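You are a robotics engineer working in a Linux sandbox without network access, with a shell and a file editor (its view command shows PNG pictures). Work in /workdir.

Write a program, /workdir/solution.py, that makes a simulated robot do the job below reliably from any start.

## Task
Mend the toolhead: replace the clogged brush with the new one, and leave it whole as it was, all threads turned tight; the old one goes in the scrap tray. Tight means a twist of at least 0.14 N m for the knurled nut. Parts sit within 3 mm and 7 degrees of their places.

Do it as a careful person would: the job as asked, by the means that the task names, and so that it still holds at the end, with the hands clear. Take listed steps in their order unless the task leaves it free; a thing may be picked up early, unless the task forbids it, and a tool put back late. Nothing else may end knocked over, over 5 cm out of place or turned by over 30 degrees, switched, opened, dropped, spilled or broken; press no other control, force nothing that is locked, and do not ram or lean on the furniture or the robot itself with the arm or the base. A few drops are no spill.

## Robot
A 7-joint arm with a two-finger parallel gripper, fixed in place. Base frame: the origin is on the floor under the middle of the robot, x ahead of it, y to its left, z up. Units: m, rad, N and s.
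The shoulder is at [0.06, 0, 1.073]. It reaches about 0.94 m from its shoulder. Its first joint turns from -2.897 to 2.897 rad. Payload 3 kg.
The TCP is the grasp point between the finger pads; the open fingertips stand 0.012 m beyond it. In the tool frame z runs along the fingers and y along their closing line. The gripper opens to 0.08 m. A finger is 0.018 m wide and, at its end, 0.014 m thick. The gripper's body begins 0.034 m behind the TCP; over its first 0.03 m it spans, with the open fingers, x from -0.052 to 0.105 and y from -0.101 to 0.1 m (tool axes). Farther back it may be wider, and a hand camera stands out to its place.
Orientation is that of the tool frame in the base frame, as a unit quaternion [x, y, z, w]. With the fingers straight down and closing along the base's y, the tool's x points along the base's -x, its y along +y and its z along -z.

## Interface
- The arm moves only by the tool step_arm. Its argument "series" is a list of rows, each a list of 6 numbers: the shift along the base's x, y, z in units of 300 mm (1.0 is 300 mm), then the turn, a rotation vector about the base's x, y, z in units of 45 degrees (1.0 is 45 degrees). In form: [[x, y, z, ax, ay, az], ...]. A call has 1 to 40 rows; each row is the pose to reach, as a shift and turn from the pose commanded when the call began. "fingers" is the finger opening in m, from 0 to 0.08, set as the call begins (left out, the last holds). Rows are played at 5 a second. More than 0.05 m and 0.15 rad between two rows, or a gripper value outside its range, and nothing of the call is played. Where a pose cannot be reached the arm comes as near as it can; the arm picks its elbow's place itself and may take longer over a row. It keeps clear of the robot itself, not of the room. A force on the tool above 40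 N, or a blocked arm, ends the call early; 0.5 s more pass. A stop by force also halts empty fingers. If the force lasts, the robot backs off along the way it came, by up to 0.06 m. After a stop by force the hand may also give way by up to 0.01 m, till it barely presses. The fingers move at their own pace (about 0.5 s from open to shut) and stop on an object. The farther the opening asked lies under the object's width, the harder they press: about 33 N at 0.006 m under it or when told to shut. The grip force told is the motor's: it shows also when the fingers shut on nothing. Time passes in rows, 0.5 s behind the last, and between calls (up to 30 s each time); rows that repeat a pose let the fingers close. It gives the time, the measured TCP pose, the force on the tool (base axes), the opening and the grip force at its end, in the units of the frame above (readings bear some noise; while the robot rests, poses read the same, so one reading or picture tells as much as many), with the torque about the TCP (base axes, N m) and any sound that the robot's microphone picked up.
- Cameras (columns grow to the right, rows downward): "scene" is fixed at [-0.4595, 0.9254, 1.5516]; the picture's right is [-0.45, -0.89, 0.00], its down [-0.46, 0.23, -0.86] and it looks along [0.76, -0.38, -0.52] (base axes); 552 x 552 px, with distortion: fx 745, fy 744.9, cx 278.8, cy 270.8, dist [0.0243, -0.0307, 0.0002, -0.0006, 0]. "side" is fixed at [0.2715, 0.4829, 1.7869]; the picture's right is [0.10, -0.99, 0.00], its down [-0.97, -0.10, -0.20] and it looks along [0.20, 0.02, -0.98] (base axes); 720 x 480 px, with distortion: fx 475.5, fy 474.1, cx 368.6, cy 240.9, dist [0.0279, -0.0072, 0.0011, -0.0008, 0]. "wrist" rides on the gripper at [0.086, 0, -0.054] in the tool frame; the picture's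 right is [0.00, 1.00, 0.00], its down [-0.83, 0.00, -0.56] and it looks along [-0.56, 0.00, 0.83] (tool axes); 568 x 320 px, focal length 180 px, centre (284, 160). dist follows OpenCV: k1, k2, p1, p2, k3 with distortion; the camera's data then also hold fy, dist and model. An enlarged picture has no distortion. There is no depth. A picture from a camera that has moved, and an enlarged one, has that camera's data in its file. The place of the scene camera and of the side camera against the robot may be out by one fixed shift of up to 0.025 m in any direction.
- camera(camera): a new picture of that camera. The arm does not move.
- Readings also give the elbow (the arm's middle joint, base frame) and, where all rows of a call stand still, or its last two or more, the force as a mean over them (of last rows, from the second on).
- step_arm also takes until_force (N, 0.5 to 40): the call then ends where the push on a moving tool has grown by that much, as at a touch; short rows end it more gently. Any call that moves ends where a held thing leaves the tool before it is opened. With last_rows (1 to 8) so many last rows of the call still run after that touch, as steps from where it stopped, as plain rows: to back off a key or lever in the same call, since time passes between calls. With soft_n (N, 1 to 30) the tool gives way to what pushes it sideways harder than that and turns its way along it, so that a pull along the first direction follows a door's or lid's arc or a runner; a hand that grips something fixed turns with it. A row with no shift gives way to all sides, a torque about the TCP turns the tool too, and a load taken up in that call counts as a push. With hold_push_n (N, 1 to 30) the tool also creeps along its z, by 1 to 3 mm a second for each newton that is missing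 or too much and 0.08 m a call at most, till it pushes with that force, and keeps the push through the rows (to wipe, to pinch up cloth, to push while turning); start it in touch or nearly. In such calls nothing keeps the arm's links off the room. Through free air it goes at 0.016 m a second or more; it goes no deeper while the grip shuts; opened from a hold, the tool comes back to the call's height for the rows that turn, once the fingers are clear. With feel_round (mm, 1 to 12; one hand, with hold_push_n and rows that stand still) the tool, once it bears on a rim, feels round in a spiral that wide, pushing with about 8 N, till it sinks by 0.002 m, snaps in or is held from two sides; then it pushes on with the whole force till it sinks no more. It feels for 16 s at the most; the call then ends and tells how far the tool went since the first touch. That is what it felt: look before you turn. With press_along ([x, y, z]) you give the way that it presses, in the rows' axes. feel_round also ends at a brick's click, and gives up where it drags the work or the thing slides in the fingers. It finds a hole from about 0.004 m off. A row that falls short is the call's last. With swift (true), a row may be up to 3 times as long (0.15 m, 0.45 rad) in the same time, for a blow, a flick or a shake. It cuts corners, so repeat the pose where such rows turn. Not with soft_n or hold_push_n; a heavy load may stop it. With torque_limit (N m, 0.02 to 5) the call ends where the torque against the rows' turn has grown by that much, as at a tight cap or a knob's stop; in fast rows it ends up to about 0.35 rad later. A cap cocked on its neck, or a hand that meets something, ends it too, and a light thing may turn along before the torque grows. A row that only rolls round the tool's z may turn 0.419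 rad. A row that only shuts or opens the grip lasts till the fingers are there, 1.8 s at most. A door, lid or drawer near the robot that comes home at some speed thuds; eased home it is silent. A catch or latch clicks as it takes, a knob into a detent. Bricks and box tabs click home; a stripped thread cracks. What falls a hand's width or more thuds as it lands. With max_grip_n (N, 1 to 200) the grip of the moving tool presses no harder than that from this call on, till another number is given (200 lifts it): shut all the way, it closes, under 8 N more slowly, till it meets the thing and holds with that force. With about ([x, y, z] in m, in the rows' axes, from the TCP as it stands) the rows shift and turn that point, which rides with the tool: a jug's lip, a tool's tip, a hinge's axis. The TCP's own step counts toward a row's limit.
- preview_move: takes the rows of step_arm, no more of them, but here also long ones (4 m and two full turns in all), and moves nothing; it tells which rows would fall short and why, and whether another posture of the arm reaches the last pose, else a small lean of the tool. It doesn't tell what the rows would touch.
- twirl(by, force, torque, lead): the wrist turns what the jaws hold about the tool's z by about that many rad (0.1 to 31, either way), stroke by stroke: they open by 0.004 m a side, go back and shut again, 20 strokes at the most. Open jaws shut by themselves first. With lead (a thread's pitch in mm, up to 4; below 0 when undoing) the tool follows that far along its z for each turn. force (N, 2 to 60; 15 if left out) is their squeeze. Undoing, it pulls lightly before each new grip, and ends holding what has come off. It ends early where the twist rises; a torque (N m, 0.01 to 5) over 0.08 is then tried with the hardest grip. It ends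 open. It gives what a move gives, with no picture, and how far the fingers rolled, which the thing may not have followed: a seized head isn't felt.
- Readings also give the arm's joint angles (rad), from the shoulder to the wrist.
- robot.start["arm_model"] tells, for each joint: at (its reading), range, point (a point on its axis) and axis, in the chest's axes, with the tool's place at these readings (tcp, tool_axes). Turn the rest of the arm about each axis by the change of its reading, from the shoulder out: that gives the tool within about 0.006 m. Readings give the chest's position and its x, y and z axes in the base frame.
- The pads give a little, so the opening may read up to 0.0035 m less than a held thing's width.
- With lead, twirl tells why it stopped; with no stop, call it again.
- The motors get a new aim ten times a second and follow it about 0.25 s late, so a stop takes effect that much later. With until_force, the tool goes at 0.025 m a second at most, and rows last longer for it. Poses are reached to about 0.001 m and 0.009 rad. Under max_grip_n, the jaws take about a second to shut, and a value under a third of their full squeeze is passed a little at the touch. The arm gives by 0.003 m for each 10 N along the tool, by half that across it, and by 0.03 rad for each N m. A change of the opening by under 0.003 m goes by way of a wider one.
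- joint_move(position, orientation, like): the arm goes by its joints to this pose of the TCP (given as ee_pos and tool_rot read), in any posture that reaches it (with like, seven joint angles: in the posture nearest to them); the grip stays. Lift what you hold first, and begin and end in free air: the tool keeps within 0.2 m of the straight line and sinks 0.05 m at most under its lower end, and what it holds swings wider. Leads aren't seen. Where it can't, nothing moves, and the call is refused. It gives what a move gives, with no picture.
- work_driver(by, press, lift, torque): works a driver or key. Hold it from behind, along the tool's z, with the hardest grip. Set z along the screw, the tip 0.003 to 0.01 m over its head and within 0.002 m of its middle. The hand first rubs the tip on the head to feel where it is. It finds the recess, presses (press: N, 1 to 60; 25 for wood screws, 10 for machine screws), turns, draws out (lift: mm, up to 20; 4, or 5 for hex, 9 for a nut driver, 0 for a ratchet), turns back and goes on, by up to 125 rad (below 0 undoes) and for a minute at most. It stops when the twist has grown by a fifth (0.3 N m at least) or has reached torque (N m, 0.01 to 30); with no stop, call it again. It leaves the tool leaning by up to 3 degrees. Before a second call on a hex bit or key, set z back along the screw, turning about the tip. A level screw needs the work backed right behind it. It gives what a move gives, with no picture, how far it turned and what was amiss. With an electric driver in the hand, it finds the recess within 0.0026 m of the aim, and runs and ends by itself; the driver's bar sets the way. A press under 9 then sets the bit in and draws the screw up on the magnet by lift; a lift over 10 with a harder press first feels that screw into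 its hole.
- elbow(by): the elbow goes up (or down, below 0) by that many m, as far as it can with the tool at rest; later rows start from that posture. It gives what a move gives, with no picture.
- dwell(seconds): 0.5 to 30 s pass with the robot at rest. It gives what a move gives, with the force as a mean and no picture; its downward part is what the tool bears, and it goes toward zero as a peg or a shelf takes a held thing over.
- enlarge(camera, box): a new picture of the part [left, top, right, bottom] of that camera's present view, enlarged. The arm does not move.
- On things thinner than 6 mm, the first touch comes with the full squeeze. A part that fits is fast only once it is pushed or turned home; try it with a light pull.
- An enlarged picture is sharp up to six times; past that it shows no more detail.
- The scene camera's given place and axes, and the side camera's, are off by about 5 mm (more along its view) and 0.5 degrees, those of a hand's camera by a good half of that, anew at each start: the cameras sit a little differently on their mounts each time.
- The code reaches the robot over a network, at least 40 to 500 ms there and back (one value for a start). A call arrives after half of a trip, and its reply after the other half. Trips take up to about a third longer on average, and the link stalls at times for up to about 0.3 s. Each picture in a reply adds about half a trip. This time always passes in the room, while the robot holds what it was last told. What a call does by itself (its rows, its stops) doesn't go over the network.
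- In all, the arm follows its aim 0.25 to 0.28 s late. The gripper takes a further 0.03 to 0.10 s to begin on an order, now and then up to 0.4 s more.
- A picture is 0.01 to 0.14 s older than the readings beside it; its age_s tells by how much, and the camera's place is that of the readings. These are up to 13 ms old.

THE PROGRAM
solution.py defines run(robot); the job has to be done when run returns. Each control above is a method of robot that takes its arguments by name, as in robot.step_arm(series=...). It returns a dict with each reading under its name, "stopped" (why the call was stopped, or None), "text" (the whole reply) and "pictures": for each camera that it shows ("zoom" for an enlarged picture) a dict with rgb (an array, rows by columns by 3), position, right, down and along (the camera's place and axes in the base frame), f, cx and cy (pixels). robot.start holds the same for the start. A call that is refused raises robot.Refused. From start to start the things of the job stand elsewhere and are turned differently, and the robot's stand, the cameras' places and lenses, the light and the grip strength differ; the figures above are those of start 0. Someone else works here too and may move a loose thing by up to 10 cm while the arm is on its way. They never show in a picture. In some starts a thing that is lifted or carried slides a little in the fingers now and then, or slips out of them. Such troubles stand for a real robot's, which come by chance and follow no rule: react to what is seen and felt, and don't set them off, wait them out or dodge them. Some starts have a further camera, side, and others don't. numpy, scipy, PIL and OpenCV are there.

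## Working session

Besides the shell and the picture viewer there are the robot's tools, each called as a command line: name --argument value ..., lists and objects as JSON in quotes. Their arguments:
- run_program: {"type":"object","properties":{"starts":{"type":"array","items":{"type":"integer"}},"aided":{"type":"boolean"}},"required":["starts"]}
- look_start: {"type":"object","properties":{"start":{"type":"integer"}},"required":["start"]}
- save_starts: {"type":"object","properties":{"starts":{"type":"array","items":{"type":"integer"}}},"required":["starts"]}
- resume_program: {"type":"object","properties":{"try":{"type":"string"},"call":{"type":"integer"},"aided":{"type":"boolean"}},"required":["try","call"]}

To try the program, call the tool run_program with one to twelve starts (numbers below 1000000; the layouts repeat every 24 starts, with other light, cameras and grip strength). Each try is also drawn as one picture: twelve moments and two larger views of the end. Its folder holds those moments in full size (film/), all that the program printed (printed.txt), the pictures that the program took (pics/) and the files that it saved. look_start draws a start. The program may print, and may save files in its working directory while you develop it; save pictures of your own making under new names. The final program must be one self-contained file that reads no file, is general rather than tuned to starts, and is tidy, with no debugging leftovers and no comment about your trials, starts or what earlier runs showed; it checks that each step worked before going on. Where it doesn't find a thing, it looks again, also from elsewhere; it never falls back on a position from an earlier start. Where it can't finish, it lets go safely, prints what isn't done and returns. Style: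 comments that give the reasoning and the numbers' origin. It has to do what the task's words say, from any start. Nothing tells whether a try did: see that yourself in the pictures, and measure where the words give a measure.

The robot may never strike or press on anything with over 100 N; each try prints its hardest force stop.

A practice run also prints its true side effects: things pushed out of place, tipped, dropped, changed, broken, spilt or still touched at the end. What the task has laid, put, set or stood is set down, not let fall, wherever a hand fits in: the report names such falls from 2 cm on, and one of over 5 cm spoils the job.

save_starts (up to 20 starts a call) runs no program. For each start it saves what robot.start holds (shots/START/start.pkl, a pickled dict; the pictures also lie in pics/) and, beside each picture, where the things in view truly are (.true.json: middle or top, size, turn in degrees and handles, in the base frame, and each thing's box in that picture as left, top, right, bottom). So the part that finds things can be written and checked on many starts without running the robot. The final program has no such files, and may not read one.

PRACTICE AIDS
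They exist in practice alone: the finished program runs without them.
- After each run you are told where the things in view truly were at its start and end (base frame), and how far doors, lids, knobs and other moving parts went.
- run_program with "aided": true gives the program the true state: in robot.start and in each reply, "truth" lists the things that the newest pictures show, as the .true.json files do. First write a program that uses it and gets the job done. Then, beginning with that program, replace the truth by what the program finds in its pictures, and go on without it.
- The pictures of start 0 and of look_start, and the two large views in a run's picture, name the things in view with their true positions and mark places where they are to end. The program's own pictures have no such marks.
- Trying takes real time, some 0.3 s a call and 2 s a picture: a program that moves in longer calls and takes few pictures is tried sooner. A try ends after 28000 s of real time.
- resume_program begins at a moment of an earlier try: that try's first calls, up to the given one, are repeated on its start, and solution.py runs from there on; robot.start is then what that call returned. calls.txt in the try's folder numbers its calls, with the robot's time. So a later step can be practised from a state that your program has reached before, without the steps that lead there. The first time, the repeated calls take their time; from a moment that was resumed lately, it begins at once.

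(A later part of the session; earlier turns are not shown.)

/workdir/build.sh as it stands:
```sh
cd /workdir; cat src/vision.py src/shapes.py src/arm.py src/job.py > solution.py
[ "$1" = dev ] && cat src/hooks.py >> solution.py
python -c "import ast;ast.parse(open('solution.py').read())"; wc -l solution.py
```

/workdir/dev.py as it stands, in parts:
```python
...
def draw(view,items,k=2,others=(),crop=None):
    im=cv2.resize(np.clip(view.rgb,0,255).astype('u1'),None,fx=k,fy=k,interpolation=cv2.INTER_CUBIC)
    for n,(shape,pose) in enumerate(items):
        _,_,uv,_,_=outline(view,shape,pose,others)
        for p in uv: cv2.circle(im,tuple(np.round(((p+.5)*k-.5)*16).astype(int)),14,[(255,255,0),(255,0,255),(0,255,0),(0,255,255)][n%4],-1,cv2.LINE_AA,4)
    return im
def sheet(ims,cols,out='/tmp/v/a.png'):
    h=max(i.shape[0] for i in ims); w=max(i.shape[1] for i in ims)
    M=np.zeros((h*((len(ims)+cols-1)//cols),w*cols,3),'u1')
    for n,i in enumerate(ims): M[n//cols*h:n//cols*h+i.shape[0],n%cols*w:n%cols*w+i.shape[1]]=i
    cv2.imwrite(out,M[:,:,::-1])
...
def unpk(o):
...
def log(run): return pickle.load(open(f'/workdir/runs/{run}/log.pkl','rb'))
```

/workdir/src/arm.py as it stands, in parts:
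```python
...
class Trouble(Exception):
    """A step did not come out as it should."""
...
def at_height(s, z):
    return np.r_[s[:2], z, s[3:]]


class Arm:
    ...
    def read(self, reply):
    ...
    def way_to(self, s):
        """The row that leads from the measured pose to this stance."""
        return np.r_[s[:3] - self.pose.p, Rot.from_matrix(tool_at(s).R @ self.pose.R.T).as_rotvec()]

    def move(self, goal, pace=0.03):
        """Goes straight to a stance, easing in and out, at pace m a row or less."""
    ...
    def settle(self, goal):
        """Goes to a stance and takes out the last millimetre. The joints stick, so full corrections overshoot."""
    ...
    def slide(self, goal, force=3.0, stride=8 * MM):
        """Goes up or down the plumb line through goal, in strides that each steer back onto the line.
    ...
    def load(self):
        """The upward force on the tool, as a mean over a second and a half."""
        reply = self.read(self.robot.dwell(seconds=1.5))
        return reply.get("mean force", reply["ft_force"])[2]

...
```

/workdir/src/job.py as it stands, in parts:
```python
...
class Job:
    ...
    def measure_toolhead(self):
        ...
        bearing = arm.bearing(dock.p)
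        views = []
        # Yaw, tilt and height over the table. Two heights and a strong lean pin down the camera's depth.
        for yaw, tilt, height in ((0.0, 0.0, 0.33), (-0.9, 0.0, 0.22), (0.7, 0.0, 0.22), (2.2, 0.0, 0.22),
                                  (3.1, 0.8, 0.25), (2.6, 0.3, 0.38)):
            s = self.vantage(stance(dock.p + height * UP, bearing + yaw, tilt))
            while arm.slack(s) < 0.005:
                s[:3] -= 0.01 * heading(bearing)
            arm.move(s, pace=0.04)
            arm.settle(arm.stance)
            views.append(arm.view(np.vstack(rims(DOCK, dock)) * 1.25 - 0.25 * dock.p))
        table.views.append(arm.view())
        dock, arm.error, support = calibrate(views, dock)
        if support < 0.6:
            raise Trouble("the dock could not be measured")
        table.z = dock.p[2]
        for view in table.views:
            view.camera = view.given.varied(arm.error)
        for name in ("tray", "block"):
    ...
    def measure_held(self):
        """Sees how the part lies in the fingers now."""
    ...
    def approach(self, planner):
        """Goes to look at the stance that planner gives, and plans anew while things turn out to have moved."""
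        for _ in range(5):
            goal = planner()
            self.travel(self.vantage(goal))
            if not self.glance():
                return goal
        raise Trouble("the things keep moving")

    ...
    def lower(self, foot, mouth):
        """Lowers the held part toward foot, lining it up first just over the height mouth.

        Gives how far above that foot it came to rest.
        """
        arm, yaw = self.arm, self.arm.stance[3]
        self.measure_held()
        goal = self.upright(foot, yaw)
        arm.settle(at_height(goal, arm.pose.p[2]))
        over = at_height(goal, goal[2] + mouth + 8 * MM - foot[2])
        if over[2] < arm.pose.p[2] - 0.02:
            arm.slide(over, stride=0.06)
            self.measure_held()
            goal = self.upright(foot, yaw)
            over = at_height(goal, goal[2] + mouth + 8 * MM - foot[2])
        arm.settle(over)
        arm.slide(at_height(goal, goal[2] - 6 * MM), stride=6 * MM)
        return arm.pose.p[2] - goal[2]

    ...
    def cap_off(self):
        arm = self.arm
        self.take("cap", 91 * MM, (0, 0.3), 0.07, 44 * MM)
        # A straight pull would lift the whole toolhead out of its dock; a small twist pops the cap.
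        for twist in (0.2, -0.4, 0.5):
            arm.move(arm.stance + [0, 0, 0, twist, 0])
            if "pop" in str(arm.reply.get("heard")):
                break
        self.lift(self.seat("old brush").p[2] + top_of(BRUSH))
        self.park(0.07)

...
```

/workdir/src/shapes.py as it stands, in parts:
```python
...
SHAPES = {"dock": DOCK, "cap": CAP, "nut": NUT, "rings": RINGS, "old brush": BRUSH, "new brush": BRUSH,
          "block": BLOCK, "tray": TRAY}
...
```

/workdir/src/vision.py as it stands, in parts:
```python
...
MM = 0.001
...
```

```bash
cd /workdir && for r in 014 015 016; do echo "=== $r"; cat runs/${r}_start2/printed.txt | cut -c1-260 | head -60; done; ls runs/020_start2; sed -n 40,50p runs/020_start2/calls.txt | cut -c1-400
```

```text
=== 014
grip t 470.6 p [0.4383, 0.5091, 0.8617] e [0.3 0.1 0.2] [0. 0. 0.] F [-0.36, -0.04, 0.06] T [0.02, 0.02, 0.02] w 0.0315 24.9  
tw t 471.7 p [0.4384, 0.5091, 0.8617] e [0.4 0.1 0.2] [-2.  0. -2.] F [0.3, 0.3, 0.7] T [-0.02, 0.0, 0.04] w 0.0315 24.8  
tw t 472.9 p [0.4383, 0.5091, 0.8617] e [0.3 0.1 0.2] [ 0.  0. -4.] F [1.1, -0.9, 0.8] T [-0.01, 0.02, 0.01] w 0.0315 25.0  
tw t 474.1 p [0.4384, 0.5091, 0.8617] e [0.4 0.1 0.2] [0. 0. 2.] F [-0.2, 0.1, 0.4] T [0.0, 0.0, 0.02] w 0.0315 25.1  
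tw t 475.3 p [0.4384, 0.5091, 0.8617] e [0.4 0.1 0.2] [ 0.  0. -0.] F [0.8, -0.1, -0.2] T [-0.02, 0.02, 0.02] w 0.0315 25.0  
tw t 476.5 p [0.4384, 0.5091, 0.8617] e [0.4 0.1 0.2] [ 0.  0. -2.] F [-0.8, -0.6, -0.3] T [0.0, 0.04, 0.01] w 0.0315 25.4  
tw t 477.6 p [0.4384, 0.5091, 0.8617] e [0.4 0.1 0.2] [0. 0. 4.] F [0.6, 1.7, 0.4] T [0.03, 0.0, 0.04] w 0.0315 24.9  
tw t 478.8 p [0.438, 0.5089, 0.8617] e [ 0.  -0.1  0.2] [ 2. -4. -0.] F [2.3, 1.6, 3.1] T [0.04, -0.03, -0.01] w 0.0315 25.3  
tw t 480.0 p [0.4382, 0.509, 0.8617] e [0.2 0.  0.2] [-0. -2.  4.] F [1.5, 1.5, 2.7] T [-0.04, 0.04, 0.14] w 0.0315 24.9  
     {'knurled nut': ([0.438, 0.509, 0.834], -53.0, 0)}
cap t 495.0 p [0.2581, 0.5801, 0.8313] e [0.5 0.2 0.1] [-2. -4. -4.] F [-0.2, 0.1, -0.4] T [0.02, 0.0, -0.02] w 0.08 0.1  
grip t 496.9 p [0.2578, 0.5799, 0.8313] e [ 0.1 -0.   0.1] [-2. -4. -3.] F [-0.15, 0.16, 0.15] T [0.03, 0.01, -0.01] w 0.0421 24.9  
     {'storage cap': ([0.258, 0.58, 0.795], -45.0, 0)}
     {'storage cap': ([0.257, 0.579, 0.975], -45.0, 0)}
     {'storage cap': ([0.439, 0.51, 0.964], -60.0, 0), 'toolhead body': ([0.438, 0.509, 0.783], -46.0, 0)}
dn t 509.1 p [0.4383, 0.5081, 0.9832] e [-0.  -0.7 -0.4] [-3.  3.  0.] F [-0.1, -0.3, -0.3] T [-0.01, 0.02, 0.03] w 0.0421 24.8  
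dn t 511.1 p [0.4379, 0.5091, 0.9655] e [-0.3 -0.1 -0.9] [-3.  3.  0.] F [0.5, -0.9, -0.2] T [0.03, -0.01, 0.0] w 0.0421 24.6  
dn t 513.1 p [0.4384, 0.509, 0.9493] e [ 0.1 -0.2  0.2] [-3.  3.  0.] F [0.4, -0.6, -0.5] T [-0.03, -0.02, -0.03] w 0.0421 25.0  
dn t 515.0 p [0.438, 0.5099, 0.9323] e [-0.1  0.7  0.4] [-3.  3.  0.] F [-0.1, 0.4, 0.0] T [-0.05, 0.01, 0.02] w 0.0421 25.2  
dn t 517.0 p [0.4381, 0.5083, 0.9141] e [ 0.  -0.4 -0.5] [-3.  3.  0.] F [-0.3, -0.3, -0.8] T [0.02, -0.02, 0.0] w 0.0421 24.7  
dn t 519.0 p [0.4386, 0.5087, 0.8984] e [ 0.6 -0.4  1. ] [-3.  3.  0.] F [0.3, -0.1, -0.2] T [0.0, -0.02, -0.04] w 0.0421 24.7  
dn t 520.6 p [0.4388, 0.5086, 0.8922] e [ 0.9 -0.5 -0. ] [-1.  2.  0.] F [-0.3, 0.5, 0.0] T [-0.04, 0.02, 0.0] w 0.0421 25.2 stopped in row 4: the force on the tool changed by as much as was aske 
     {'storage cap': ([0.439, 0.509, 0.855], -60.0, 0), 'toolhead body': ([0.438, 0.509, 0.783], -46.0, 0)}
push t 521.9 p [0.4381, 0.5092, 0.8914] e [0.2 0.1 0.2] [-3.  1.  0.] F [-0.18, -0.58, -0.37] T [0.0, -0.01, 0.0] w 0.0421 25.3  
     {'storage cap': ([0.439, 0.51, 0.855], -60.0, 0)}
push t 523.3 p [0.4381, 0.5092, 0.8905] e [0.2 0.1 0.3] [-3.  3.  0.] F [-0.08, -0.01, -0.56] T [-0.01, 0.0, 0.03] w 0.0421 25.5  
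     {'storage cap': ([0.439, 0.51, 0.854], -60.0, 0)}
push t 524.7 p [0.4384, 0.5091, 0.8887] e [ 0.5 -0.  -0.5] [-3.  3.  0.] F [-0.29, 0.01, -0.18] T [-0.04, -0.06, -0.01] w 0.0421 24.8  
     {'storage cap': ([0.439, 0.51, 0.852], -60.0, 0)}
push t 526.0 p [0.4382, 0.5092, 0.8877] e [ 0.3  0.1 -0.5] [-3.  3.  0.] F [-0.41, 0.1, -0.78] T [-0.02, 0.05, -0.03] w 0.0421 25.3  
     {'storage cap': ([0.439, 0.51, 0.851], -60.0, 0)}
push t 527.4 p [0.438, 0.5091, 0.8865] e [ 0.1 -0.  -0.7] [-3.  3.  0.] F [-0.17, -0.2, -0.48] T [-0.04, 0.02, -0.02] w 0.0421 25.0  
     {'storage cap': ([0.439, 0.51, 0.85], -60.0, 0)}
push t 528.8 p [0.438, 0.5091, 0.8865] e [ 0.1 -0.   0.3] [-3.  3.  0.] F [-0.12, -0.2, -0.51] T [0.0, -0.02, 0.0] w 0.0421 24.6  
     {'storage cap': ([0.439, 0.51, 0.85], -60.0, 0)}
push t 530.2 p [0.4381, 0.5091, 0.8864] e [ 0.2 -0.   1.2] [-1.  2.  0.] F [-0.51, -0.62, 2.18] T [-0.02, -0.01, 0.02] w 0.0421 25.0  
     {'storage cap': ([0.439, 0.51, 0.85], -60.0, 0)}
push t 531.5 p [0.4381, 0.5092, 0.8863] e [0.2 0.1 2.1] [-3.  3.  0.] F [-0.06, -0.08, 4.44] T [-0.02, -0.01, -0.02] w 0.0421 24.5  
     {'storage cap': ([0.439, 0.51, 0.85], -60.0, 0)}
pull t 532.9 p [0.4384, 0.509, 0.8872] e [ 0.5 -0.1 -0. ] [-3.  3.  0.] F [-0.24, -0.4, -0.62] T [-0.03, 0.01, 0.04] w 0.0421 25.2  
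pull t 534.3 p [0.4384, 0.509, 0.8884] e [ 0.5 -0.1  0.2] [-3.  3.  0.] F [0.07, -0.35, -0.63] T [-0.01, 0.02, -0.01] w 0.0421 25.0  
     {'storage cap': ([0.439, 0.51, 0.852], -60.0, 0), 'toolhead body': ([0.438, 0.509, 0.783], -46.0, 0)}
pull t 535.7 p [0.438, 0.5097, 0.8888] e [ 0.1  0.6 -0.4] [-5.  2.  0.] F [0.15, -1.43, -0.82] T [-0.11, 0.0, -0.01] w 0.0421 24.6  
     {'storage cap': ([0.438, 0.51, 0.852], -60.0, 0), 'toolhead body': ([0.438, 0.509, 0.783], -46.0, 0)}
pull t 537.0 p [0.4382, 0.5096, 0.89] e [ 0.3  0.5 -0.2] [-3.  1.  0.] F [-0.18, -1.08, -0.52] T [-0.1, 0.0, 0.02] w 0.0421 25.2  
     {'storage cap': ([0.439, 0.51, 0.853], -60.0, 0), 'toolhead body': ([0.438, 0.509, 0.783], -46.0, 0)}
pull t 538.4 p [0.438, 0.5093, 0.8919] e [0.1 0.2 0.7] [-3.  1.  0.] F [0.14, -0.32, -0.56] T [0.0, 0.0, -0.05] w 0.0421 25.5  
     {'storage cap': ([0.439, 0.51, 0.855], -60.0, 0), 'toolhead body': ([0.438, 0.509, 0.783], -46.0, 0)}
back t 540.5 p [0.4383, 0.5092, 0.8868] e [0.4 0.1 0. ] [-3.  3.  2.] F [1.0, 0.5, -0.1] T [-0.01, 0.01, -0.02] w 0.0421 25.0 stopped in row 6: the force on the tool changed by as much as was aske 
=== 015
push t 532.8 p [0.4383, 0.5092, 0.8936] e [0.1 0.1 1. ] [ 1. -2.  0.] F [-2.88, -3.92, 15.42] T [-0.22, 0.12, 0.05] w 0.0421 25.0  
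push t 534.2 p [0.4381, 0.5091, 0.8935] e [-0.1  0.   1.9] [ 1. -2.  0.] F [-2.66, -4.0, 17.04] T [-0.16, 0.1, 0.07] w 0.0421 24.6  
push t 535.6 p [0.4385, 0.5094, 0.8936] e [0.3 0.3 3. ] [ 1. -2.  0.] F [-2.83, -4.24, 17.59] T [-0.16, 0.09, 0.06] w 0.0421 25.1  
push t 536.9 p [0.4385, 0.5097, 0.8932] e [0.3 0.6 3.6] [ 2. -4.  0.] F [-1.8, -5.58, 20.09] T [-0.19, 0.06, 0.03] w 0.0421 24.7  
push t 538.3 p [0.4386, 0.5097, 0.8932] e [0.4 0.6 4.6] [ 3. -3.  0.] F [-2.09, -5.17, 20.62] T [-0.18, 0.06, 0.08] w 0.0421 24.6  
push t 539.7 p [0.4387, 0.5098, 0.8932] e [0.5 0.7 5.6] [ 4. -5.  0.] F [-2.45, -5.14, 22.19] T [-0.21, 0.05, 0.06] w 0.0421 25.1  
push t 541.0 p [0.439, 0.5102, 0.8935] e [0.8 1.1 6.9] [ 5. -7.  0.] F [-3.06, -5.67, 25.7] T [-0.22, 0.08, 0.06] w 0.0421 24.9  
push t 542.4 p [0.4395, 0.5103, 0.8935] e [1.3 1.2 7.9] [ 9. -5.  0.] F [-3.72, -5.13, 27.82] T [-0.14, 0.13, 0.06] w 0.0421 24.4  
push t 543.8 p [0.4393, 0.5105, 0.8935] e [1.1 1.4 8.9] [ 8. -8.  0.] F [-2.49, -5.86, 29.25] T [-0.15, 0.0, 0.06] w 0.0421 24.5  
     {'storage cap': ([0.44, 0.511, 0.849], -60.0, 1)}
push t 545.1 p [0.4393, 0.5104, 0.8934] e [1.1 1.3 9.8] [  8. -10.   0.] F [-3.22, -5.51, 30.94] T [-0.15, -0.01, 0.04] w 0.0421 24.5  
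push t 546.5 p [0.4394, 0.5104, 0.8934] e [ 1.2  1.3 10.8] [ 11. -11.   0.] F [-3.94, -5.77, 32.81] T [-0.11, 0.03, 0.05] w 0.0421 24.0  
push t 547.9 p [0.4396, 0.5105, 0.8932] e [ 1.4  1.4 11.6] [ 13. -10.   0.] F [-4.04, -6.02, 34.4] T [-0.09, -0.04, 0.04] w 0.0421 24.6  
ease t 549.3 p [0.4389, 0.5097, 0.893] e [ 0.7  0.6 -0.2] [10. -9. -2.] F [0.05, -0.56, 12.63] T [0.14, -0.21, -0.01] w 0.0421 24.6  
pull t 550.6 p [0.4384, 0.5096, 0.893] e [ 0.2  0.5 -1.2] [  9. -11.  -4.] F [1.0, -0.8, 10.87] T [0.16, -0.22, 0.02] w 0.0421 24.7  
pull t 552.0 p [0.4386, 0.5094, 0.8929] e [ 0.4  0.3 -2.3] [12. -8. -2.] F [0.0, 0.46, 9.31] T [0.26, -0.15, 0.0] w 0.0421 24.6  
pull t 553.4 p [0.4384, 0.509, 0.8931] e [ 0.2 -0.1 -3.1] [12. -8. -2.] F [-0.16, 0.75, 7.08] T [0.2, -0.16, 0.03] w 0.0421 24.9  
pull t 554.8 p [0.4383, 0.5091, 0.8931] e [ 0.1  0.  -4.1] [ 9. -7. -2.] F [0.4, 0.42, 5.52] T [0.21, -0.2, -0.03] w 0.0421 25.1  
     {'storage cap': ([0.439, 0.51, 0.849], -60.0, 0), 'toolhead body': ([0.439, 0.509, 0.783], -45.0, 0)}
back t 556.1 p [0.4383, 0.509, 0.8932] e [ 0.1 -0.1  0. ] [ 9. -7. -2.] F [-0.2, -0.4, 0.7] T [0.1, -0.07, 0.01] w 0.0421 24.3 stopped in row 3: the force on the tool changed by as much as was aske 
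=== 016
0 0.28 -2.863 None -53.0 -46.0
1 0.34 -2.855 None -53.0 -46.0
2 0.36 -2.848 None -53.0 -46.0
3 0.37 -2.841 None -53.0 -46.0
4 0.3 -2.828 None -53.0 -46.0
5 0.31 -2.82 None -53.0 -46.0
6 0.31 -2.812 None -53.0 -46.0
7 0.35 -2.804 None -53.0 -46.0
8 0.25 -2.794 None -53.0 -46.0
9 0.27 -2.786 None -53.0 -46.0
10 0.18 -2.777 None -53.0 -46.0
11 0.25 -2.777 None -53.0 -46.0
12 0.29 -2.768 None -53.0 -46.0
13 0.26 -2.757 None -53.0 -46.0
14 0.26 -2.747 None -53.0 -46.0
15 0.2 -2.739 None -53.0 -46.0
calls.txt
film
film.png
log.pkl
log.txt
pics
printed.txt
sheet.jpg
solution.py
40 73.6 s step_arm
41 74.9 s step_arm
42 76.2 s step_arm
43 77.2 s step_arm
44 78.7 s step_arm
45 80.1 s step_arm
46 81.2 s step_arm
47 82.5 s step_arm
48 83.7 s step_arm
49 84.9 s step_arm
50 86.1 s step_arm
```

```bash
cd /workdir && ls -ld --time-style=full-iso runs/017_start*/calls.txt runs/017_start*/data.pkl | awk '{print $7,$9}' | sort | head -30; cat runs/020_start2/calls.txt | awk '{printf "%s:%s ", $1,$2}'; nproc; free -g
```

```text
00:00:00.000000000 runs/017_start0/calls.txt
00:00:00.000000000 runs/017_start1/calls.txt
00:00:00.000000000 runs/017_start10/calls.txt
00:00:00.000000000 runs/017_start11/calls.txt
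00:00:00.000000000 runs/017_start2/calls.txt
00:00:00.000000000 runs/017_start3/calls.txt
00:00:00.000000000 runs/017_start4/calls.txt
00:00:00.000000000 runs/017_start5/calls.txt
00:00:00.000000000 runs/017_start6/calls.txt
00:00:00.000000000 runs/017_start7/calls.txt
00:00:00.000000000 runs/017_start8/calls.txt
00:00:00.000000000 runs/017_start9/calls.txt
19:48:23.465378893 runs/017_start0/data.pkl
19:48:26.317434962 runs/017_start11/data.pkl
19:48:29.597434962 runs/017_start7/data.pkl
19:48:31.873434962 runs/017_start3/data.pkl
19:48:56.553434962 runs/017_start8/data.pkl
19:49:04.049434962 runs/017_start10/data.pkl
19:49:08.613434962 runs/017_start6/data.pkl
19:49:09.685434962 runs/017_start9/data.pkl
19:49:30.073434962 runs/017_start1/data.pkl
19:49:34.041434962 runs/017_start5/data.pkl
19:49:34.453434962 runs/017_start2/data.pkl
19:49:34.633434962 runs/017_start4/data.pkl
1:1.3 2:4.1 3:4.3 4:6.8 5:7.1 6:9.6 7:9.9 8:26.4 9:27.3 10:28.3 11:29.3 12:30.3 13:31.2 14:31.5 15:35.4 16:37.1 17:38.1 18:39.0 19:39.3 20:44.0 21:44.3 22:48.8 23:49.8 24:50.8 25:51.7 26:52.7 27:53.7 28:53.9 29:57.6 30:57.9 31:60.9 32:61.2 33:61.6 34:66.8 35:67.1 36:68.4 37:70.0 38:71.0 39:72.3 40:73.6 41:74.9 42:76.2 43:77.2 44:78.7 45:80.1 46:81.2 47:82.5 48:83.7 49:84.9 50:86.1 51:87.3 52:88.5 53:89.7 54:90.9 55:92.2 56:93.3 57:97.9 58:98.9 59:99.2 60:100.1 61:101.8 62:102.8 63:103.7 64:106.8 65:109.9 66:111.7 67:112.8 68:113.1 69:115.5 70:117.2 71:119.0 72:119.2 73:119.7 2
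               total        used        free      shared  buff/cache   available
Mem:               3           0           3           0           0           3
Swap:              0           0           0
```

```bash
cd /workdir && python - <<'EOF'
import re
p='src/job.py'; s=open(p).read()
s=s.replace("""            arm.move(s, pace=0.04)
            arm.settle(arm.stance)
""","""            arm.move(s, pace=0.04)
""")
s=s.replace("""        for twist in (0.2, -0.4, 0.5):
            arm.move(arm.stance + [0, 0, 0, twist, 0])
            if "pop" in str(arm.reply.get("heard")):
                break
        self.lift""","""        for twist in (0.25, -0.5, 0.5):
            seated = arm.stance
            arm.move(seated + [0, 0, 6 * MM, twist, 0], pace=1.5 * MM)
            if arm.load() > -1.4:
                break
            arm.slide(at_height(arm.stance, seated[2]))
        else:
            raise Trouble("the cap does not come off")
        self.lift""")
s=s.replace("""            arm.slide(over, stride=0.06)
            self.measure_held()""","""            if arm.slide(over, stride=0.06):
                return arm.pose.p[2] - goal[2]
            self.measure_held()""")
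open(p,'w').write(s)
p='src/arm.py'; s=open(p).read()
s=s.replace("for _ in range(5):\n            way = self.way_to(goal)\n            if np.linalg.norm(way[:3]) < 0.5 * MM and np.linalg.norm(way[3:]) < 0.006:","for _ in range(3):\n            way = self.way_to(goal)\n            if np.linalg.norm(way[:3]) < 0.7 * MM and np.linalg.norm(way[3:]) < 0.009:")
open(p,'w').write(s)
EOF
bash build.sh dev
```

```text
1337 solution.py
```

run_program --starts '[0,1,2,3]' --aided true

```text
start 0: the program ran to its end; ended at 260 s after 110 calls; force stops 0; side effects: pen body was pushed out of place; pen nut is still touched; picture: runs/021_start0/film.png
truly, at the start (base frame, m): new brush middle [0.364, 0.485, 0.806], turned -29.0 degrees; knurled nut middle [0.474, 0.474, 0.834], turned -45.0 degrees; storage cap middle [0.474, 0.474, 0.849], turned -45.0 degrees; clogged brush middle [0.474, 0.474, 0.832], turned -45.0 degrees; scrap tray top [0.754, 0.394, 0.744], turned -15.0 degrees; toolhead body middle [0.474, 0.474, 0.783], turned -45.0 degrees
truly, at the end (base frame, m): new brush middle [0.364, 0.485, 0.806], turned -29.0 degrees; knurled nut middle [0.312, 0.646, 0.832], turned -92.0 degrees; storage cap middle [0.565, 0.285, 0.794], turned -35.0 degrees; clogged brush middle [0.311, 0.645, 0.825], turned -32.0 degrees; scrap tray top [0.754, 0.394, 0.744], turned -15.0 degrees; toolhead body middle [0.311, 0.645, 0.776], turned -32.0 degrees; brush block middle [0.333, 0.502, 0.766], turned -29.0 degrees; leaflet middle [0.563, 0.721, 0.873], turned -54.0 degrees
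EXC Trouble('the nut met something above the table')

start 1: the program ran to its end; ended at 332 s after 85 calls; force stops 0; side effects: none; picture: runs/021_start1/film.png
truly, at the start (base frame, m): new brush middle [0.297, 0.768, 0.806], turned -56.0 degrees; knurled nut middle [0.474, 0.615, 0.834], turned -45.0 degrees; storage cap middle [0.474, 0.615, 0.849], turned -45.0 degrees; clogged brush middle [0.474, 0.615, 0.832], turned -45.0 degrees; scrap tray top [0.695, 0.425, 0.744], turned -37.0 degrees
truly, at the end (base frame, m): new brush middle [0.297, 0.768, 0.806], turned -56.0 degrees; brass sleeve middle [0.474, 0.615, 0.846], turned -51.0 degrees; knurled nut middle [0.474, 0.615, 0.839], turned 23.0 degrees; storage cap middle [0.506, 0.404, 0.794], turned -29.0 degrees; clogged brush middle [0.474, 0.614, 0.832], turned -50.0 degrees; scrap tray top [0.695, 0.425, 0.744], turned -37.0 degrees; toolhead body middle [0.474, 0.615, 0.783], turned -45.0 degrees; brush block middle [0.278, 0.798, 0.766], turned -56.0 degrees; leaflet middle [0.61, 0.884, 0.873], turned -38.0 degrees; scrap tray middle [0.695, 0.425, 0.755], turned -37.0 degrees
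EXC Trouble('the nut does not come off')

start 2: the program ran to its end; ended at 80 s after 41 calls; force stops 0; side effects: none; picture: runs/021_start2/film.png
truly, at the start (base frame, m): new brush middle [0.406, 0.696, 0.806], turned -13.0 degrees; knurled nut middle [0.438, 0.509, 0.834], turned -45.0 degrees; storage cap middle [0.438, 0.509, 0.849], turned -45.0 degrees; clogged brush middle [0.438, 0.509, 0.832], turned -45.0 degrees; scrap tray top [0.559, 0.382, 0.744], turned -18.0 degrees
truly, at the end (base frame, m): new brush middle [0.406, 0.696, 0.806], turned -13.0 degrees; brass sleeve middle [0.438, 0.509, 0.846], turned -45.0 degrees; knurled nut middle [0.438, 0.509, 0.834], turned -45.0 degrees; storage cap middle [0.439, 0.509, 0.85], turned -23.0 degrees; clogged brush middle [0.438, 0.509, 0.832], turned -45.0 degrees; scrap tray top [0.559, 0.382, 0.744], turned -18.0 degrees; toolhead body middle [0.438, 0.509, 0.783], turned -45.0 degrees; scrap tray middle [0.559, 0.382, 0.755], turned -18.0 degrees; brush block middle [0.372, 0.704, 0.766], turned -13.0 degrees; leaflet middle [0.708, 0.722, 0.873], turned -27.0 degrees
EXC Slipped('stopped in row 1: the held thing left the tool; the commanded pose is now the measured one')

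start 3: the program ran to its end; ended at 305 s after 109 calls; force stops 0; side effects: pen body was pushed out of place; pen nut is still touched; picture: runs/021_start3/film.png
truly, at the start (base frame, m): new brush middle [0.47, 0.591, 0.806], turned -57.0 degrees; knurled nut middle [0.474, 0.474, 0.834], turned -45.0 degrees; storage cap middle [0.474, 0.474, 0.849], turned -45.0 degrees; clogged brush middle [0.474, 0.474, 0.832], turned -45.0 degrees; scrap tray top [0.544, 0.29, 0.744], turned -23.0 degrees; toolhead body middle [0.474, 0.474, 0.783], turned -45.0 degrees; brush block middle [0.451, 0.62, 0.766], turned -57.0 degrees; scrap tray middle [0.544, 0.29, 0.755], turned -23.0 degrees
truly, at the end (base frame, m): new brush middle [0.47, 0.591, 0.806], turned -57.0 degrees; knurled nut middle [0.342, 0.513, 0.832], turned 71.0 degrees; storage cap middle [0.666, 0.384, 0.794], turned -22.0 degrees; clogged brush middle [0.341, 0.513, 0.824], turned 145.0 degrees; scrap tray top [0.544, 0.29, 0.744], turned -23.0 degrees; toolhead body middle [0.341, 0.513, 0.776], turned 132.0 degrees; brush block middle [0.451, 0.62, 0.766], turned -57.0 degrees; scrap tray middle [0.544, 0.29, 0.755], turned -23.0 degrees
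EXC Trouble('the nut met something above the table')
```

```bash
cd /workdir; for s in 0 1 2 3; do echo "=== $s"; grep -v '^  File\|^    \S\|^     *[~^]' runs/021_start$s/log.txt | cut -c1-330; done
```

```text
=== 0
== survey call 0 t 0 real 0
== measure_toolhead call 7 t 8 real 36
  error [ 0.  -1.1  1.1 -1.9  4.6  0.1] {'dock': (array([0.4739, 0.4747, 0.7396]), 'err [-0.1  0.7 -0.4] tilt 0'), 'tray': (array([0.7526, 0.3941, 0.7396]), 'err [-1.4  0.1 -0.4] tilt 0'), 'block': (array([0.3329, 0.5033, 0.7396]), 'err [-0.1  1.3 -0.4] tilt 0'), 'new brush': (array([0.3635, 0.4863, 0.7436]), 'err [-0.5  1.3 -0.
== cap_off call 20 t 42 real 64
  #23 at [0.4739 0.4747 0.8846] yaw 54 (rel 5) tilt 0 slack 0.173
  #24 measure cap sup 0.59 d=[-0.1 -0.5  0. ] err [-0.2  0.2 -0.9] tilt 0
  #33 hold cap w 0.0431 F 32.6 [0.0001 0.     0.0909]
   #34 step_arm p=[0.474, 0.4741, 0.8892] w=0.0430/32.7 F=[-0.2, -0.1, 0.0]  {'heard': 'pop'}
   #35 dwell p=[0.474, 0.4742, 0.8892] w=0.0430/32.9 F=[0.0, -0.02, -0.52]  
  #48 at [0.5651 0.2851 0.8305] yaw 64 (rel 35) tilt 0 slack 0.222
  #49 held cap sup 0.66 dfoot=[ 0.9 -0.2 -2.5] swing -0.049 side 0.002 err [1.  1.8 1.3] tilt 0
  #55 held cap sup 0.66 dfoot=[ 0.2 -0.1 -0.1] swing -0.000 side 0.001 err [0.4 1.7 1.2] tilt 3
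   #60 step_arm p=[0.5646, 0.2822, 0.8311] w=0.0430/32.4 F=[0.2, 0.4, 0.6] stopped in row 1: TOUCH 
   #61 step_arm p=[0.5646, 0.2823, 0.8309] w=0.0430/33.2 F=[1.1, 0.0, -0.7] stopped in row 1: TOUCH 
  #61 lowered cap rest 3.1 xy [0.9 0.3]
  #64 measure cap sup 0.62 d=[ 0.2  0.5 -0. ] err [0.7 0.1 0.1] tilt 0
== nut_off call 64 t 100 real 147
  #66 at [0.4739 0.4747 0.8621] yaw 95 (rel 46) tilt 0 slack 0.173
  #67 measure nut sup 0.82 d=[0.2 0.2 0. ] err [ 0.1  0.9 -0.6] tilt 0
  #79 hold nut w 0.0309 F 32.9 [0.     0.     0.0509]
   #80 twirl p=[0.4741, 0.4743, 0.867] w=0.0480/0.0 F=[-0.23, 0.09, -0.49]  {'fingers rolled': -12.008, 'strokes': 5}
   #81 twirl p=[0.473, 0.4745, 0.8754] w=0.0311/22.6 F=[-0.4, 0.4, -0.5] it has come off its thread and is still held {'fingers rolled': -12.008, 'strokes': 5}
  #88 hold nut w 0.0311 F 32.5 [0.     0.     0.0443]
  #98 at [0.3151 0.645  0.7839] yaw 223 (rel 155) tilt 0 slack 0.104
  #99 held nut sup 0.68 dfoot=[-0.1 -0.4 -0.5] swing -0.032 side 0.004 err [-0.4  0.7 -0.3] tilt 1
   #105 step_arm p=[0.3135, 0.6468, 0.8545] w=0.0311/32.9 F=[0.1, -0.7, -0.2] stopped in row 3: TOUCH 
   #106 step_arm p=[0.3136, 0.6466, 0.8546] w=0.0311/33.1 F=[-0.1, 0.3, -1.7] stopped in row 1: TOUCH 
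  #106 lowered nut rest 71.2 xy [-3.2 -0.3]
Traceback (most recent call last):
<run_path>.Trouble: the nut met something above the table
truth {'new brush': ([0.364, 0.485, 0.806], 0), 'knurled nut': ([0.312, 0.646, 0.832], 1), 'storage cap': ([0.565, 0.285, 0.794], 0), 'clogged brush': ([0.311, 0.645, 0.825], 1), 'scrap tray': ([0.754, 0.394, 0.755], 0), 'toolhead body': ([0.311, 0.645, 0.776], 1), 'brush block': ([0.333, 0.502, 0.766], 0), 'leaflet': ([0.563, 0
real 468.96931648254395
=== 1
== survey call 0 t 0 real 0
== measure_toolhead call 7 t 9 real 34
  error [ 0.7  0.4  1.9  1.9  1.8 -3.9] {'dock': (array([0.475 , 0.6152, 0.7408]), 'err [1.  0.2 0.8] tilt 0'), 'tray': (array([0.6956, 0.4261, 0.7408]), 'err [0.6 1.1 0.8] tilt 0'), 'block': (array([0.279 , 0.7971, 0.7408]), 'err [ 1.  -0.9  0.8] tilt 0'), 'new brush': (array([0.2984, 0.768 , 0.7448]), 'err [ 1.4 -0.   0.6] til
== cap_off call 20 t 43 real 63
  #22 at [0.475  0.6152 0.8858] yaw 201 (rel 145) tilt 0 slack 0.061
  #23 measure cap sup 0.70 d=[-0.2  0.2 -0. ] err [0.8 0.4 0.3] tilt 0
  #29 hold cap w 0.0433 F 39.8 [0.     0.     0.0914]
   #30 step_arm p=[0.475, 0.6153, 0.892] w=0.0433/39.9 F=[0.1, -0.6, -0.7]  {'heard': 'pop'}
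   #31 dwell p=[0.4749, 0.6154, 0.892] w=0.0433/40.8 F=[0.06, -0.06, -0.24]  
  #44 at [0.5053 0.4052 0.8322] yaw 217 (rel 175) tilt -0 slack 0.199
  #45 held cap sup 0.58 dfoot=[-1.3 -0.2 -0. ] swing -0.003 side 0.001 err [0.2 0.  0.4] tilt 0
  #52 held cap sup 0.67 dfoot=[-0.3 -0.   2.1] swing 0.007 side 0.002 err [ 0.6  0.1 -1.7] tilt 0
   #58 step_arm p=[0.5073, 0.405, 0.8321] w=0.0433/39.9 F=[-0.5, -0.4, 1.7] stopped in row 1: TOUCH 
   #59 step_arm p=[0.5074, 0.405, 0.8321] w=0.0433/39.8 F=[0.3, 0.3, 0.8] stopped in row 1: TOUCH 
  #59 lowered cap rest -2.2 xy [ 0.4 -0.5]
  #62 measure cap sup 0.55 d=[ 1.7 -0.2 -0. ] err [1.4 0.2 1.3] tilt 0
== nut_off call 62 t 96 real 139
  #65 at [0.475  0.6152 0.8633] yaw 102 (rel 46) tilt 0 slack 0.061
  #66 measure nut sup 0.74 d=[-0.5 -0.4 -0. ] err [ 0.5 -0.1  0.6] tilt 0
  #77 hold nut w 0.0313 F 40.2 [0.0004 0.     0.05  ]
   #78 twirl p=[0.4744, 0.6147, 0.8684] w=0.0489/0.1 F=[0.13, 0.11, -0.2]  {'fingers rolled': -12.008, 'strokes': 5}
   #79 twirl p=[0.4728, 0.6147, 0.8725] w=0.0485/0.0 F=[0.11, 0.03, 0.04]  {'fingers rolled': -12.008, 'strokes': 5}
   #80 twirl p=[0.4732, 0.6152, 0.8713] w=0.0469/0.1 F=[0.14, -0.13, -0.11] the twist at the wrist rose to the torque asked for {'fingers rolled': -1.902, 'strokes': 3}
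   #81 twirl p=[0.4736, 0.6142, 0.8732] w=0.0482/0.0 F=[0.05, 0.21, -0.08]  {'fingers rolled': -9.18, 'strokes': 5}
Traceback (most recent call last):
<run_path>.Trouble: the nut does not come off
truth {'new brush': ([0.297, 0.768, 0.806], 0), 'knurled nut': ([0.474, 0.615, 0.839], 0), 'storage cap': ([0.506, 0.404, 0.794], 0), 'clogged brush': ([0.474, 0.614, 0.832], 0), 'scrap tray': ([0.695, 0.425, 0.755], 0), 'toolhead body': ([0.474, 0.615, 0.783], 0), 'leaflet': ([0.61, 0.884, 0.873], 0), 'brush block': ([0.278, 0.
real 523.427924156189
=== 2
== survey call 0 t 0 real 0
== measure_toolhead call 7 t 10 real 37
  error [ 0.2  1.2  1.4 -1.   0.4  5.1] {'dock': (array([0.439 , 0.5091, 0.7404]), 'err [1.  0.1 0.4] tilt 0'), 'tray': (array([0.5579, 0.3841, 0.7404]), 'err [-1.1  2.1  0.4] tilt 0'), 'block': (array([0.3726, 0.7047, 0.7404]), 'err [0.6 0.7 0.4] tilt 0'), 'new brush': (array([0.4067, 0.6965, 0.7444]), 'err [0.7 0.5 0.1] tilt 0
== cap_off call 20 t 48 real 67
  #23 at [0.439  0.5091 0.8854] yaw 198 (rel 145) tilt 0 slack 0.168
  #24 measure cap sup 0.78 d=[-0.   0.1 -0. ] err [ 1.   0.2 -0.1] tilt 0
  #30 hold cap w 0.0434 F 24.9 [0.0002 0.     0.0913]
   #31 step_arm p=[0.4386, 0.5083, 0.892] w=0.0434/25.1 F=[-0.9, 0.3, -0.6]  {'heard': 'pop'}
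   #32 dwell p=[0.4387, 0.5083, 0.8921] w=0.0434/25.0 F=[-0.05, -0.12, -0.6]  
   #37 step_arm p=[0.4382, 0.5089, 0.9504] w=0.0000/18.4 F=[0.6, -1.1, 0.5] stopped in row 1: the held thing left the tool 
Traceback (most recent call last):
<run_path>.Slipped: stopped in row 1: the held thing left the tool; the commanded pose is now the measured one
truth {'new brush': ([0.406, 0.696, 0.806], 0), 'knurled nut': ([0.438, 0.509, 0.834], 0), 'storage cap': ([0.439, 0.509, 0.85], 0), 'clogged brush': ([0.438, 0.509, 0.832], 0), 'scrap tray': ([0.559, 0.382, 0.755], 0), 'toolhead body': ([0.438, 0.509, 0.783], 0), 'brush block': ([0.372, 0.704, 0.766], 0), 'leaflet': ([0.708, 0.
real 109.24426031112671
=== 3
== survey call 0 t 0 real 0
== measure_toolhead call 7 t 10 real 35
  error [-1.4  0.1 -2.2 -1.7 -3.1 -2.3] {'dock': (array([0.4742, 0.4741, 0.74  ]), 'err [0.2 0.1 0. ] tilt 0'), 'tray': (array([0.5431, 0.2915, 0.74  ]), 'err [-0.9  1.5  0. ] tilt 0'), 'block': (array([0.4512, 0.6212, 0.74  ]), 'err [0.2 1.2 0. ] tilt 0'), 'new brush': (array([0.4704, 0.592 , 0.744 ]), 'err [ 0.4  1.  -0.2] til
== cap_off call 20 t 50 real 68
  #22 at [0.4742 0.4741 0.885 ] yaw 194 (rel 145) tilt 0 slack 0.173
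  #23 measure cap sup 0.72 d=[-0.4 -0.1  0. ] err [-0.2 -0.  -0.5] tilt 0
  #33 hold cap w 0.0437 F 29.7 [0.0001 0.     0.091 ]
   #34 step_arm p=[0.4747, 0.4741, 0.8907] w=0.0437/29.5 F=[-0.5, 0.5, -1.0]  {'heard': 'pop'}
   #35 dwell p=[0.4746, 0.4742, 0.8907] w=0.0437/30.0 F=[0.03, -0.13, -0.52]  
  #47 glance moved=True {'tray': 'err [-58.3   4.1   0. ] tilt 0'}
  #49 glance moved=False {'tray': 'err [-58.3   4.1   0. ] tilt 0'}
  #49 at [0.665  0.3848 0.831 ] yaw 217 (rel 185) tilt 0 slack 0.085
  #50 held cap sup 0.56 dfoot=[-1.1  0.1  1.1] swing -0.020 side -0.004 err [-1.1 -0.7 -1.3] tilt 0
  #57 held cap sup 0.53 dfoot=[-0.2 -0.   0.1] swing 0.002 side -0.003 err [-0.6 -1.1 -1.6] tilt 1
   #61 step_arm p=[0.6674, 0.3852, 0.8312] w=0.0437/30.0 F=[-0.9, -0.9, 0.8] stopped in row 1: TOUCH 
   #62 step_arm p=[0.6674, 0.3851, 0.8312] w=0.0437/30.1 F=[0.3, -0.1, 0.1] stopped in row 1: TOUCH 
  #62 lowered cap rest -0.9 xy [ 0.2 -0.7]
  #65 measure cap sup 0.68 d=[1.5 0.4 0. ] err [0.6 0.4 0.5] tilt 0
== nut_off call 65 t 124 real 170
  #68 glance moved=False {'tray': 'err [-58.3   4.1   0. ] tilt 0'}
  #68 at [0.4742 0.4741 0.8625] yaw 95 (rel 46) tilt 0 slack 0.173
  #69 measure nut sup 0.77 d=[ 0.5 -0.   0. ] err [ 0.7  0.1 -0.2] tilt 0
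  #78 hold nut w 0.0312 F 30.0 [0.0003 0.     0.0508]
   #79 twirl p=[0.4723, 0.4729, 0.8666] w=0.0480/0.1 F=[0.22, 0.04, 0.08]  {'fingers rolled': -12.008, 'strokes': 5}
   #80 twirl p=[0.4721, 0.4718, 0.8776] w=0.0305/23.3 F=[0.4, -0.4, 0.4] it has come off its thread and is still held {'fingers rolled': -12.008, 'strokes': 5}
  #85 hold nut w 0.0310 F 30.1 [0.0003 0.     0.0452]
  #97 glance moved=True {}
  #100 at [0.3403 0.515  0.7852] yaw 26 (rel -35) tilt -0 slack 0.211
  #101 held nut sup 0.64 dfoot=[-1.  -0.1 -0.2] swing 0.007 side 0.003 err [ 0.5 -0.2  0.6] tilt 0
   #104 step_arm p=[0.3417, 0.5132, 0.8554] w=0.0310/30.0 F=[0.7, -0.3, 0.2] stopped in row 3: TOUCH 
   #105 step_arm p=[0.3416, 0.5131, 0.8556] w=0.0310/29.9 F=[0.4, 0.9, -1.6] stopped in row 1: TOUCH 
  #105 lowered nut rest 70.6 xy [ 1.4 -1. ]
Traceback (most recent call last):
<run_path>.Trouble: the nut met something above the table
truth {'new brush': ([0.47, 0.591, 0.806], 0), 'knurled nut': ([0.342, 0.513, 0.832], 1), 'storage cap': ([0.666, 0.384, 0.794], 0), 'clogged brush': ([0.341, 0.513, 0.824], 1), 'scrap tray': ([0.544, 0.29, 0.755], 0), 'toolhead body': ([0.341, 0.513, 0.776], 1), 'brush block': ([0.451, 0.62, 0.766], 0), 'leaflet': ([0.787, 0.61
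real 477.6997604370117
```

```bash
cd /workdir; ls runs/021_start3/pics | tr '\n' ' '; python - <<'EOF'
from dev import *
L=log('021_start3')
ims=[]
for kind,name,d,T in L:
    if kind=='glance':
        v,places,hand=unpk(d)
        ims.append(draw(v,[(SHAPES[n],p) for n,p in places.items() if n in('tray','block','cap','nut')],k=1.5,others=hand)); cv2.putText(ims[-1],str(v.no),(5,20),0,.7,(255,255,255),2)
sheet(ims,2)
EOF
```

```text
000_scene.json 000_scene.png 000_side.json 000_side.png 000_wrist.json 000_wrist.png 003_wrist.json 003_wrist.png 006_wrist.json 006_wrist.png 008_wrist.json 008_wrist.png 011_zoom.json 011_zoom.png 013_zoom.json 013_zoom.png 016_zoom.json 016_zoom.png 018_zoom.json 018_zoom.png 021_zoom.json 021_zoom.png 024_zoom.json 024_zoom.png 025_wrist.json 025_wrist.png 028_wrist.json 028_wrist.png 029_zoom.json 029_zoom.png 059_wrist.json 059_wrist.png 062_wrist.json 062_wrist.png 063_zoom.json 063_zoom.png 072_zoom.json 072_zoom.png 081_zoom.json 081_zoom.png 085_wrist.json 085_wrist.png 086_zoom.json 086_zoom.png 118_wrist.json 118_wrist.png 122_wrist.json 122_wrist.png 123_zoom.json 123_zoom.png 130_wrist.json 130_wrist.png 131_scene.json 131_scene.png 
```

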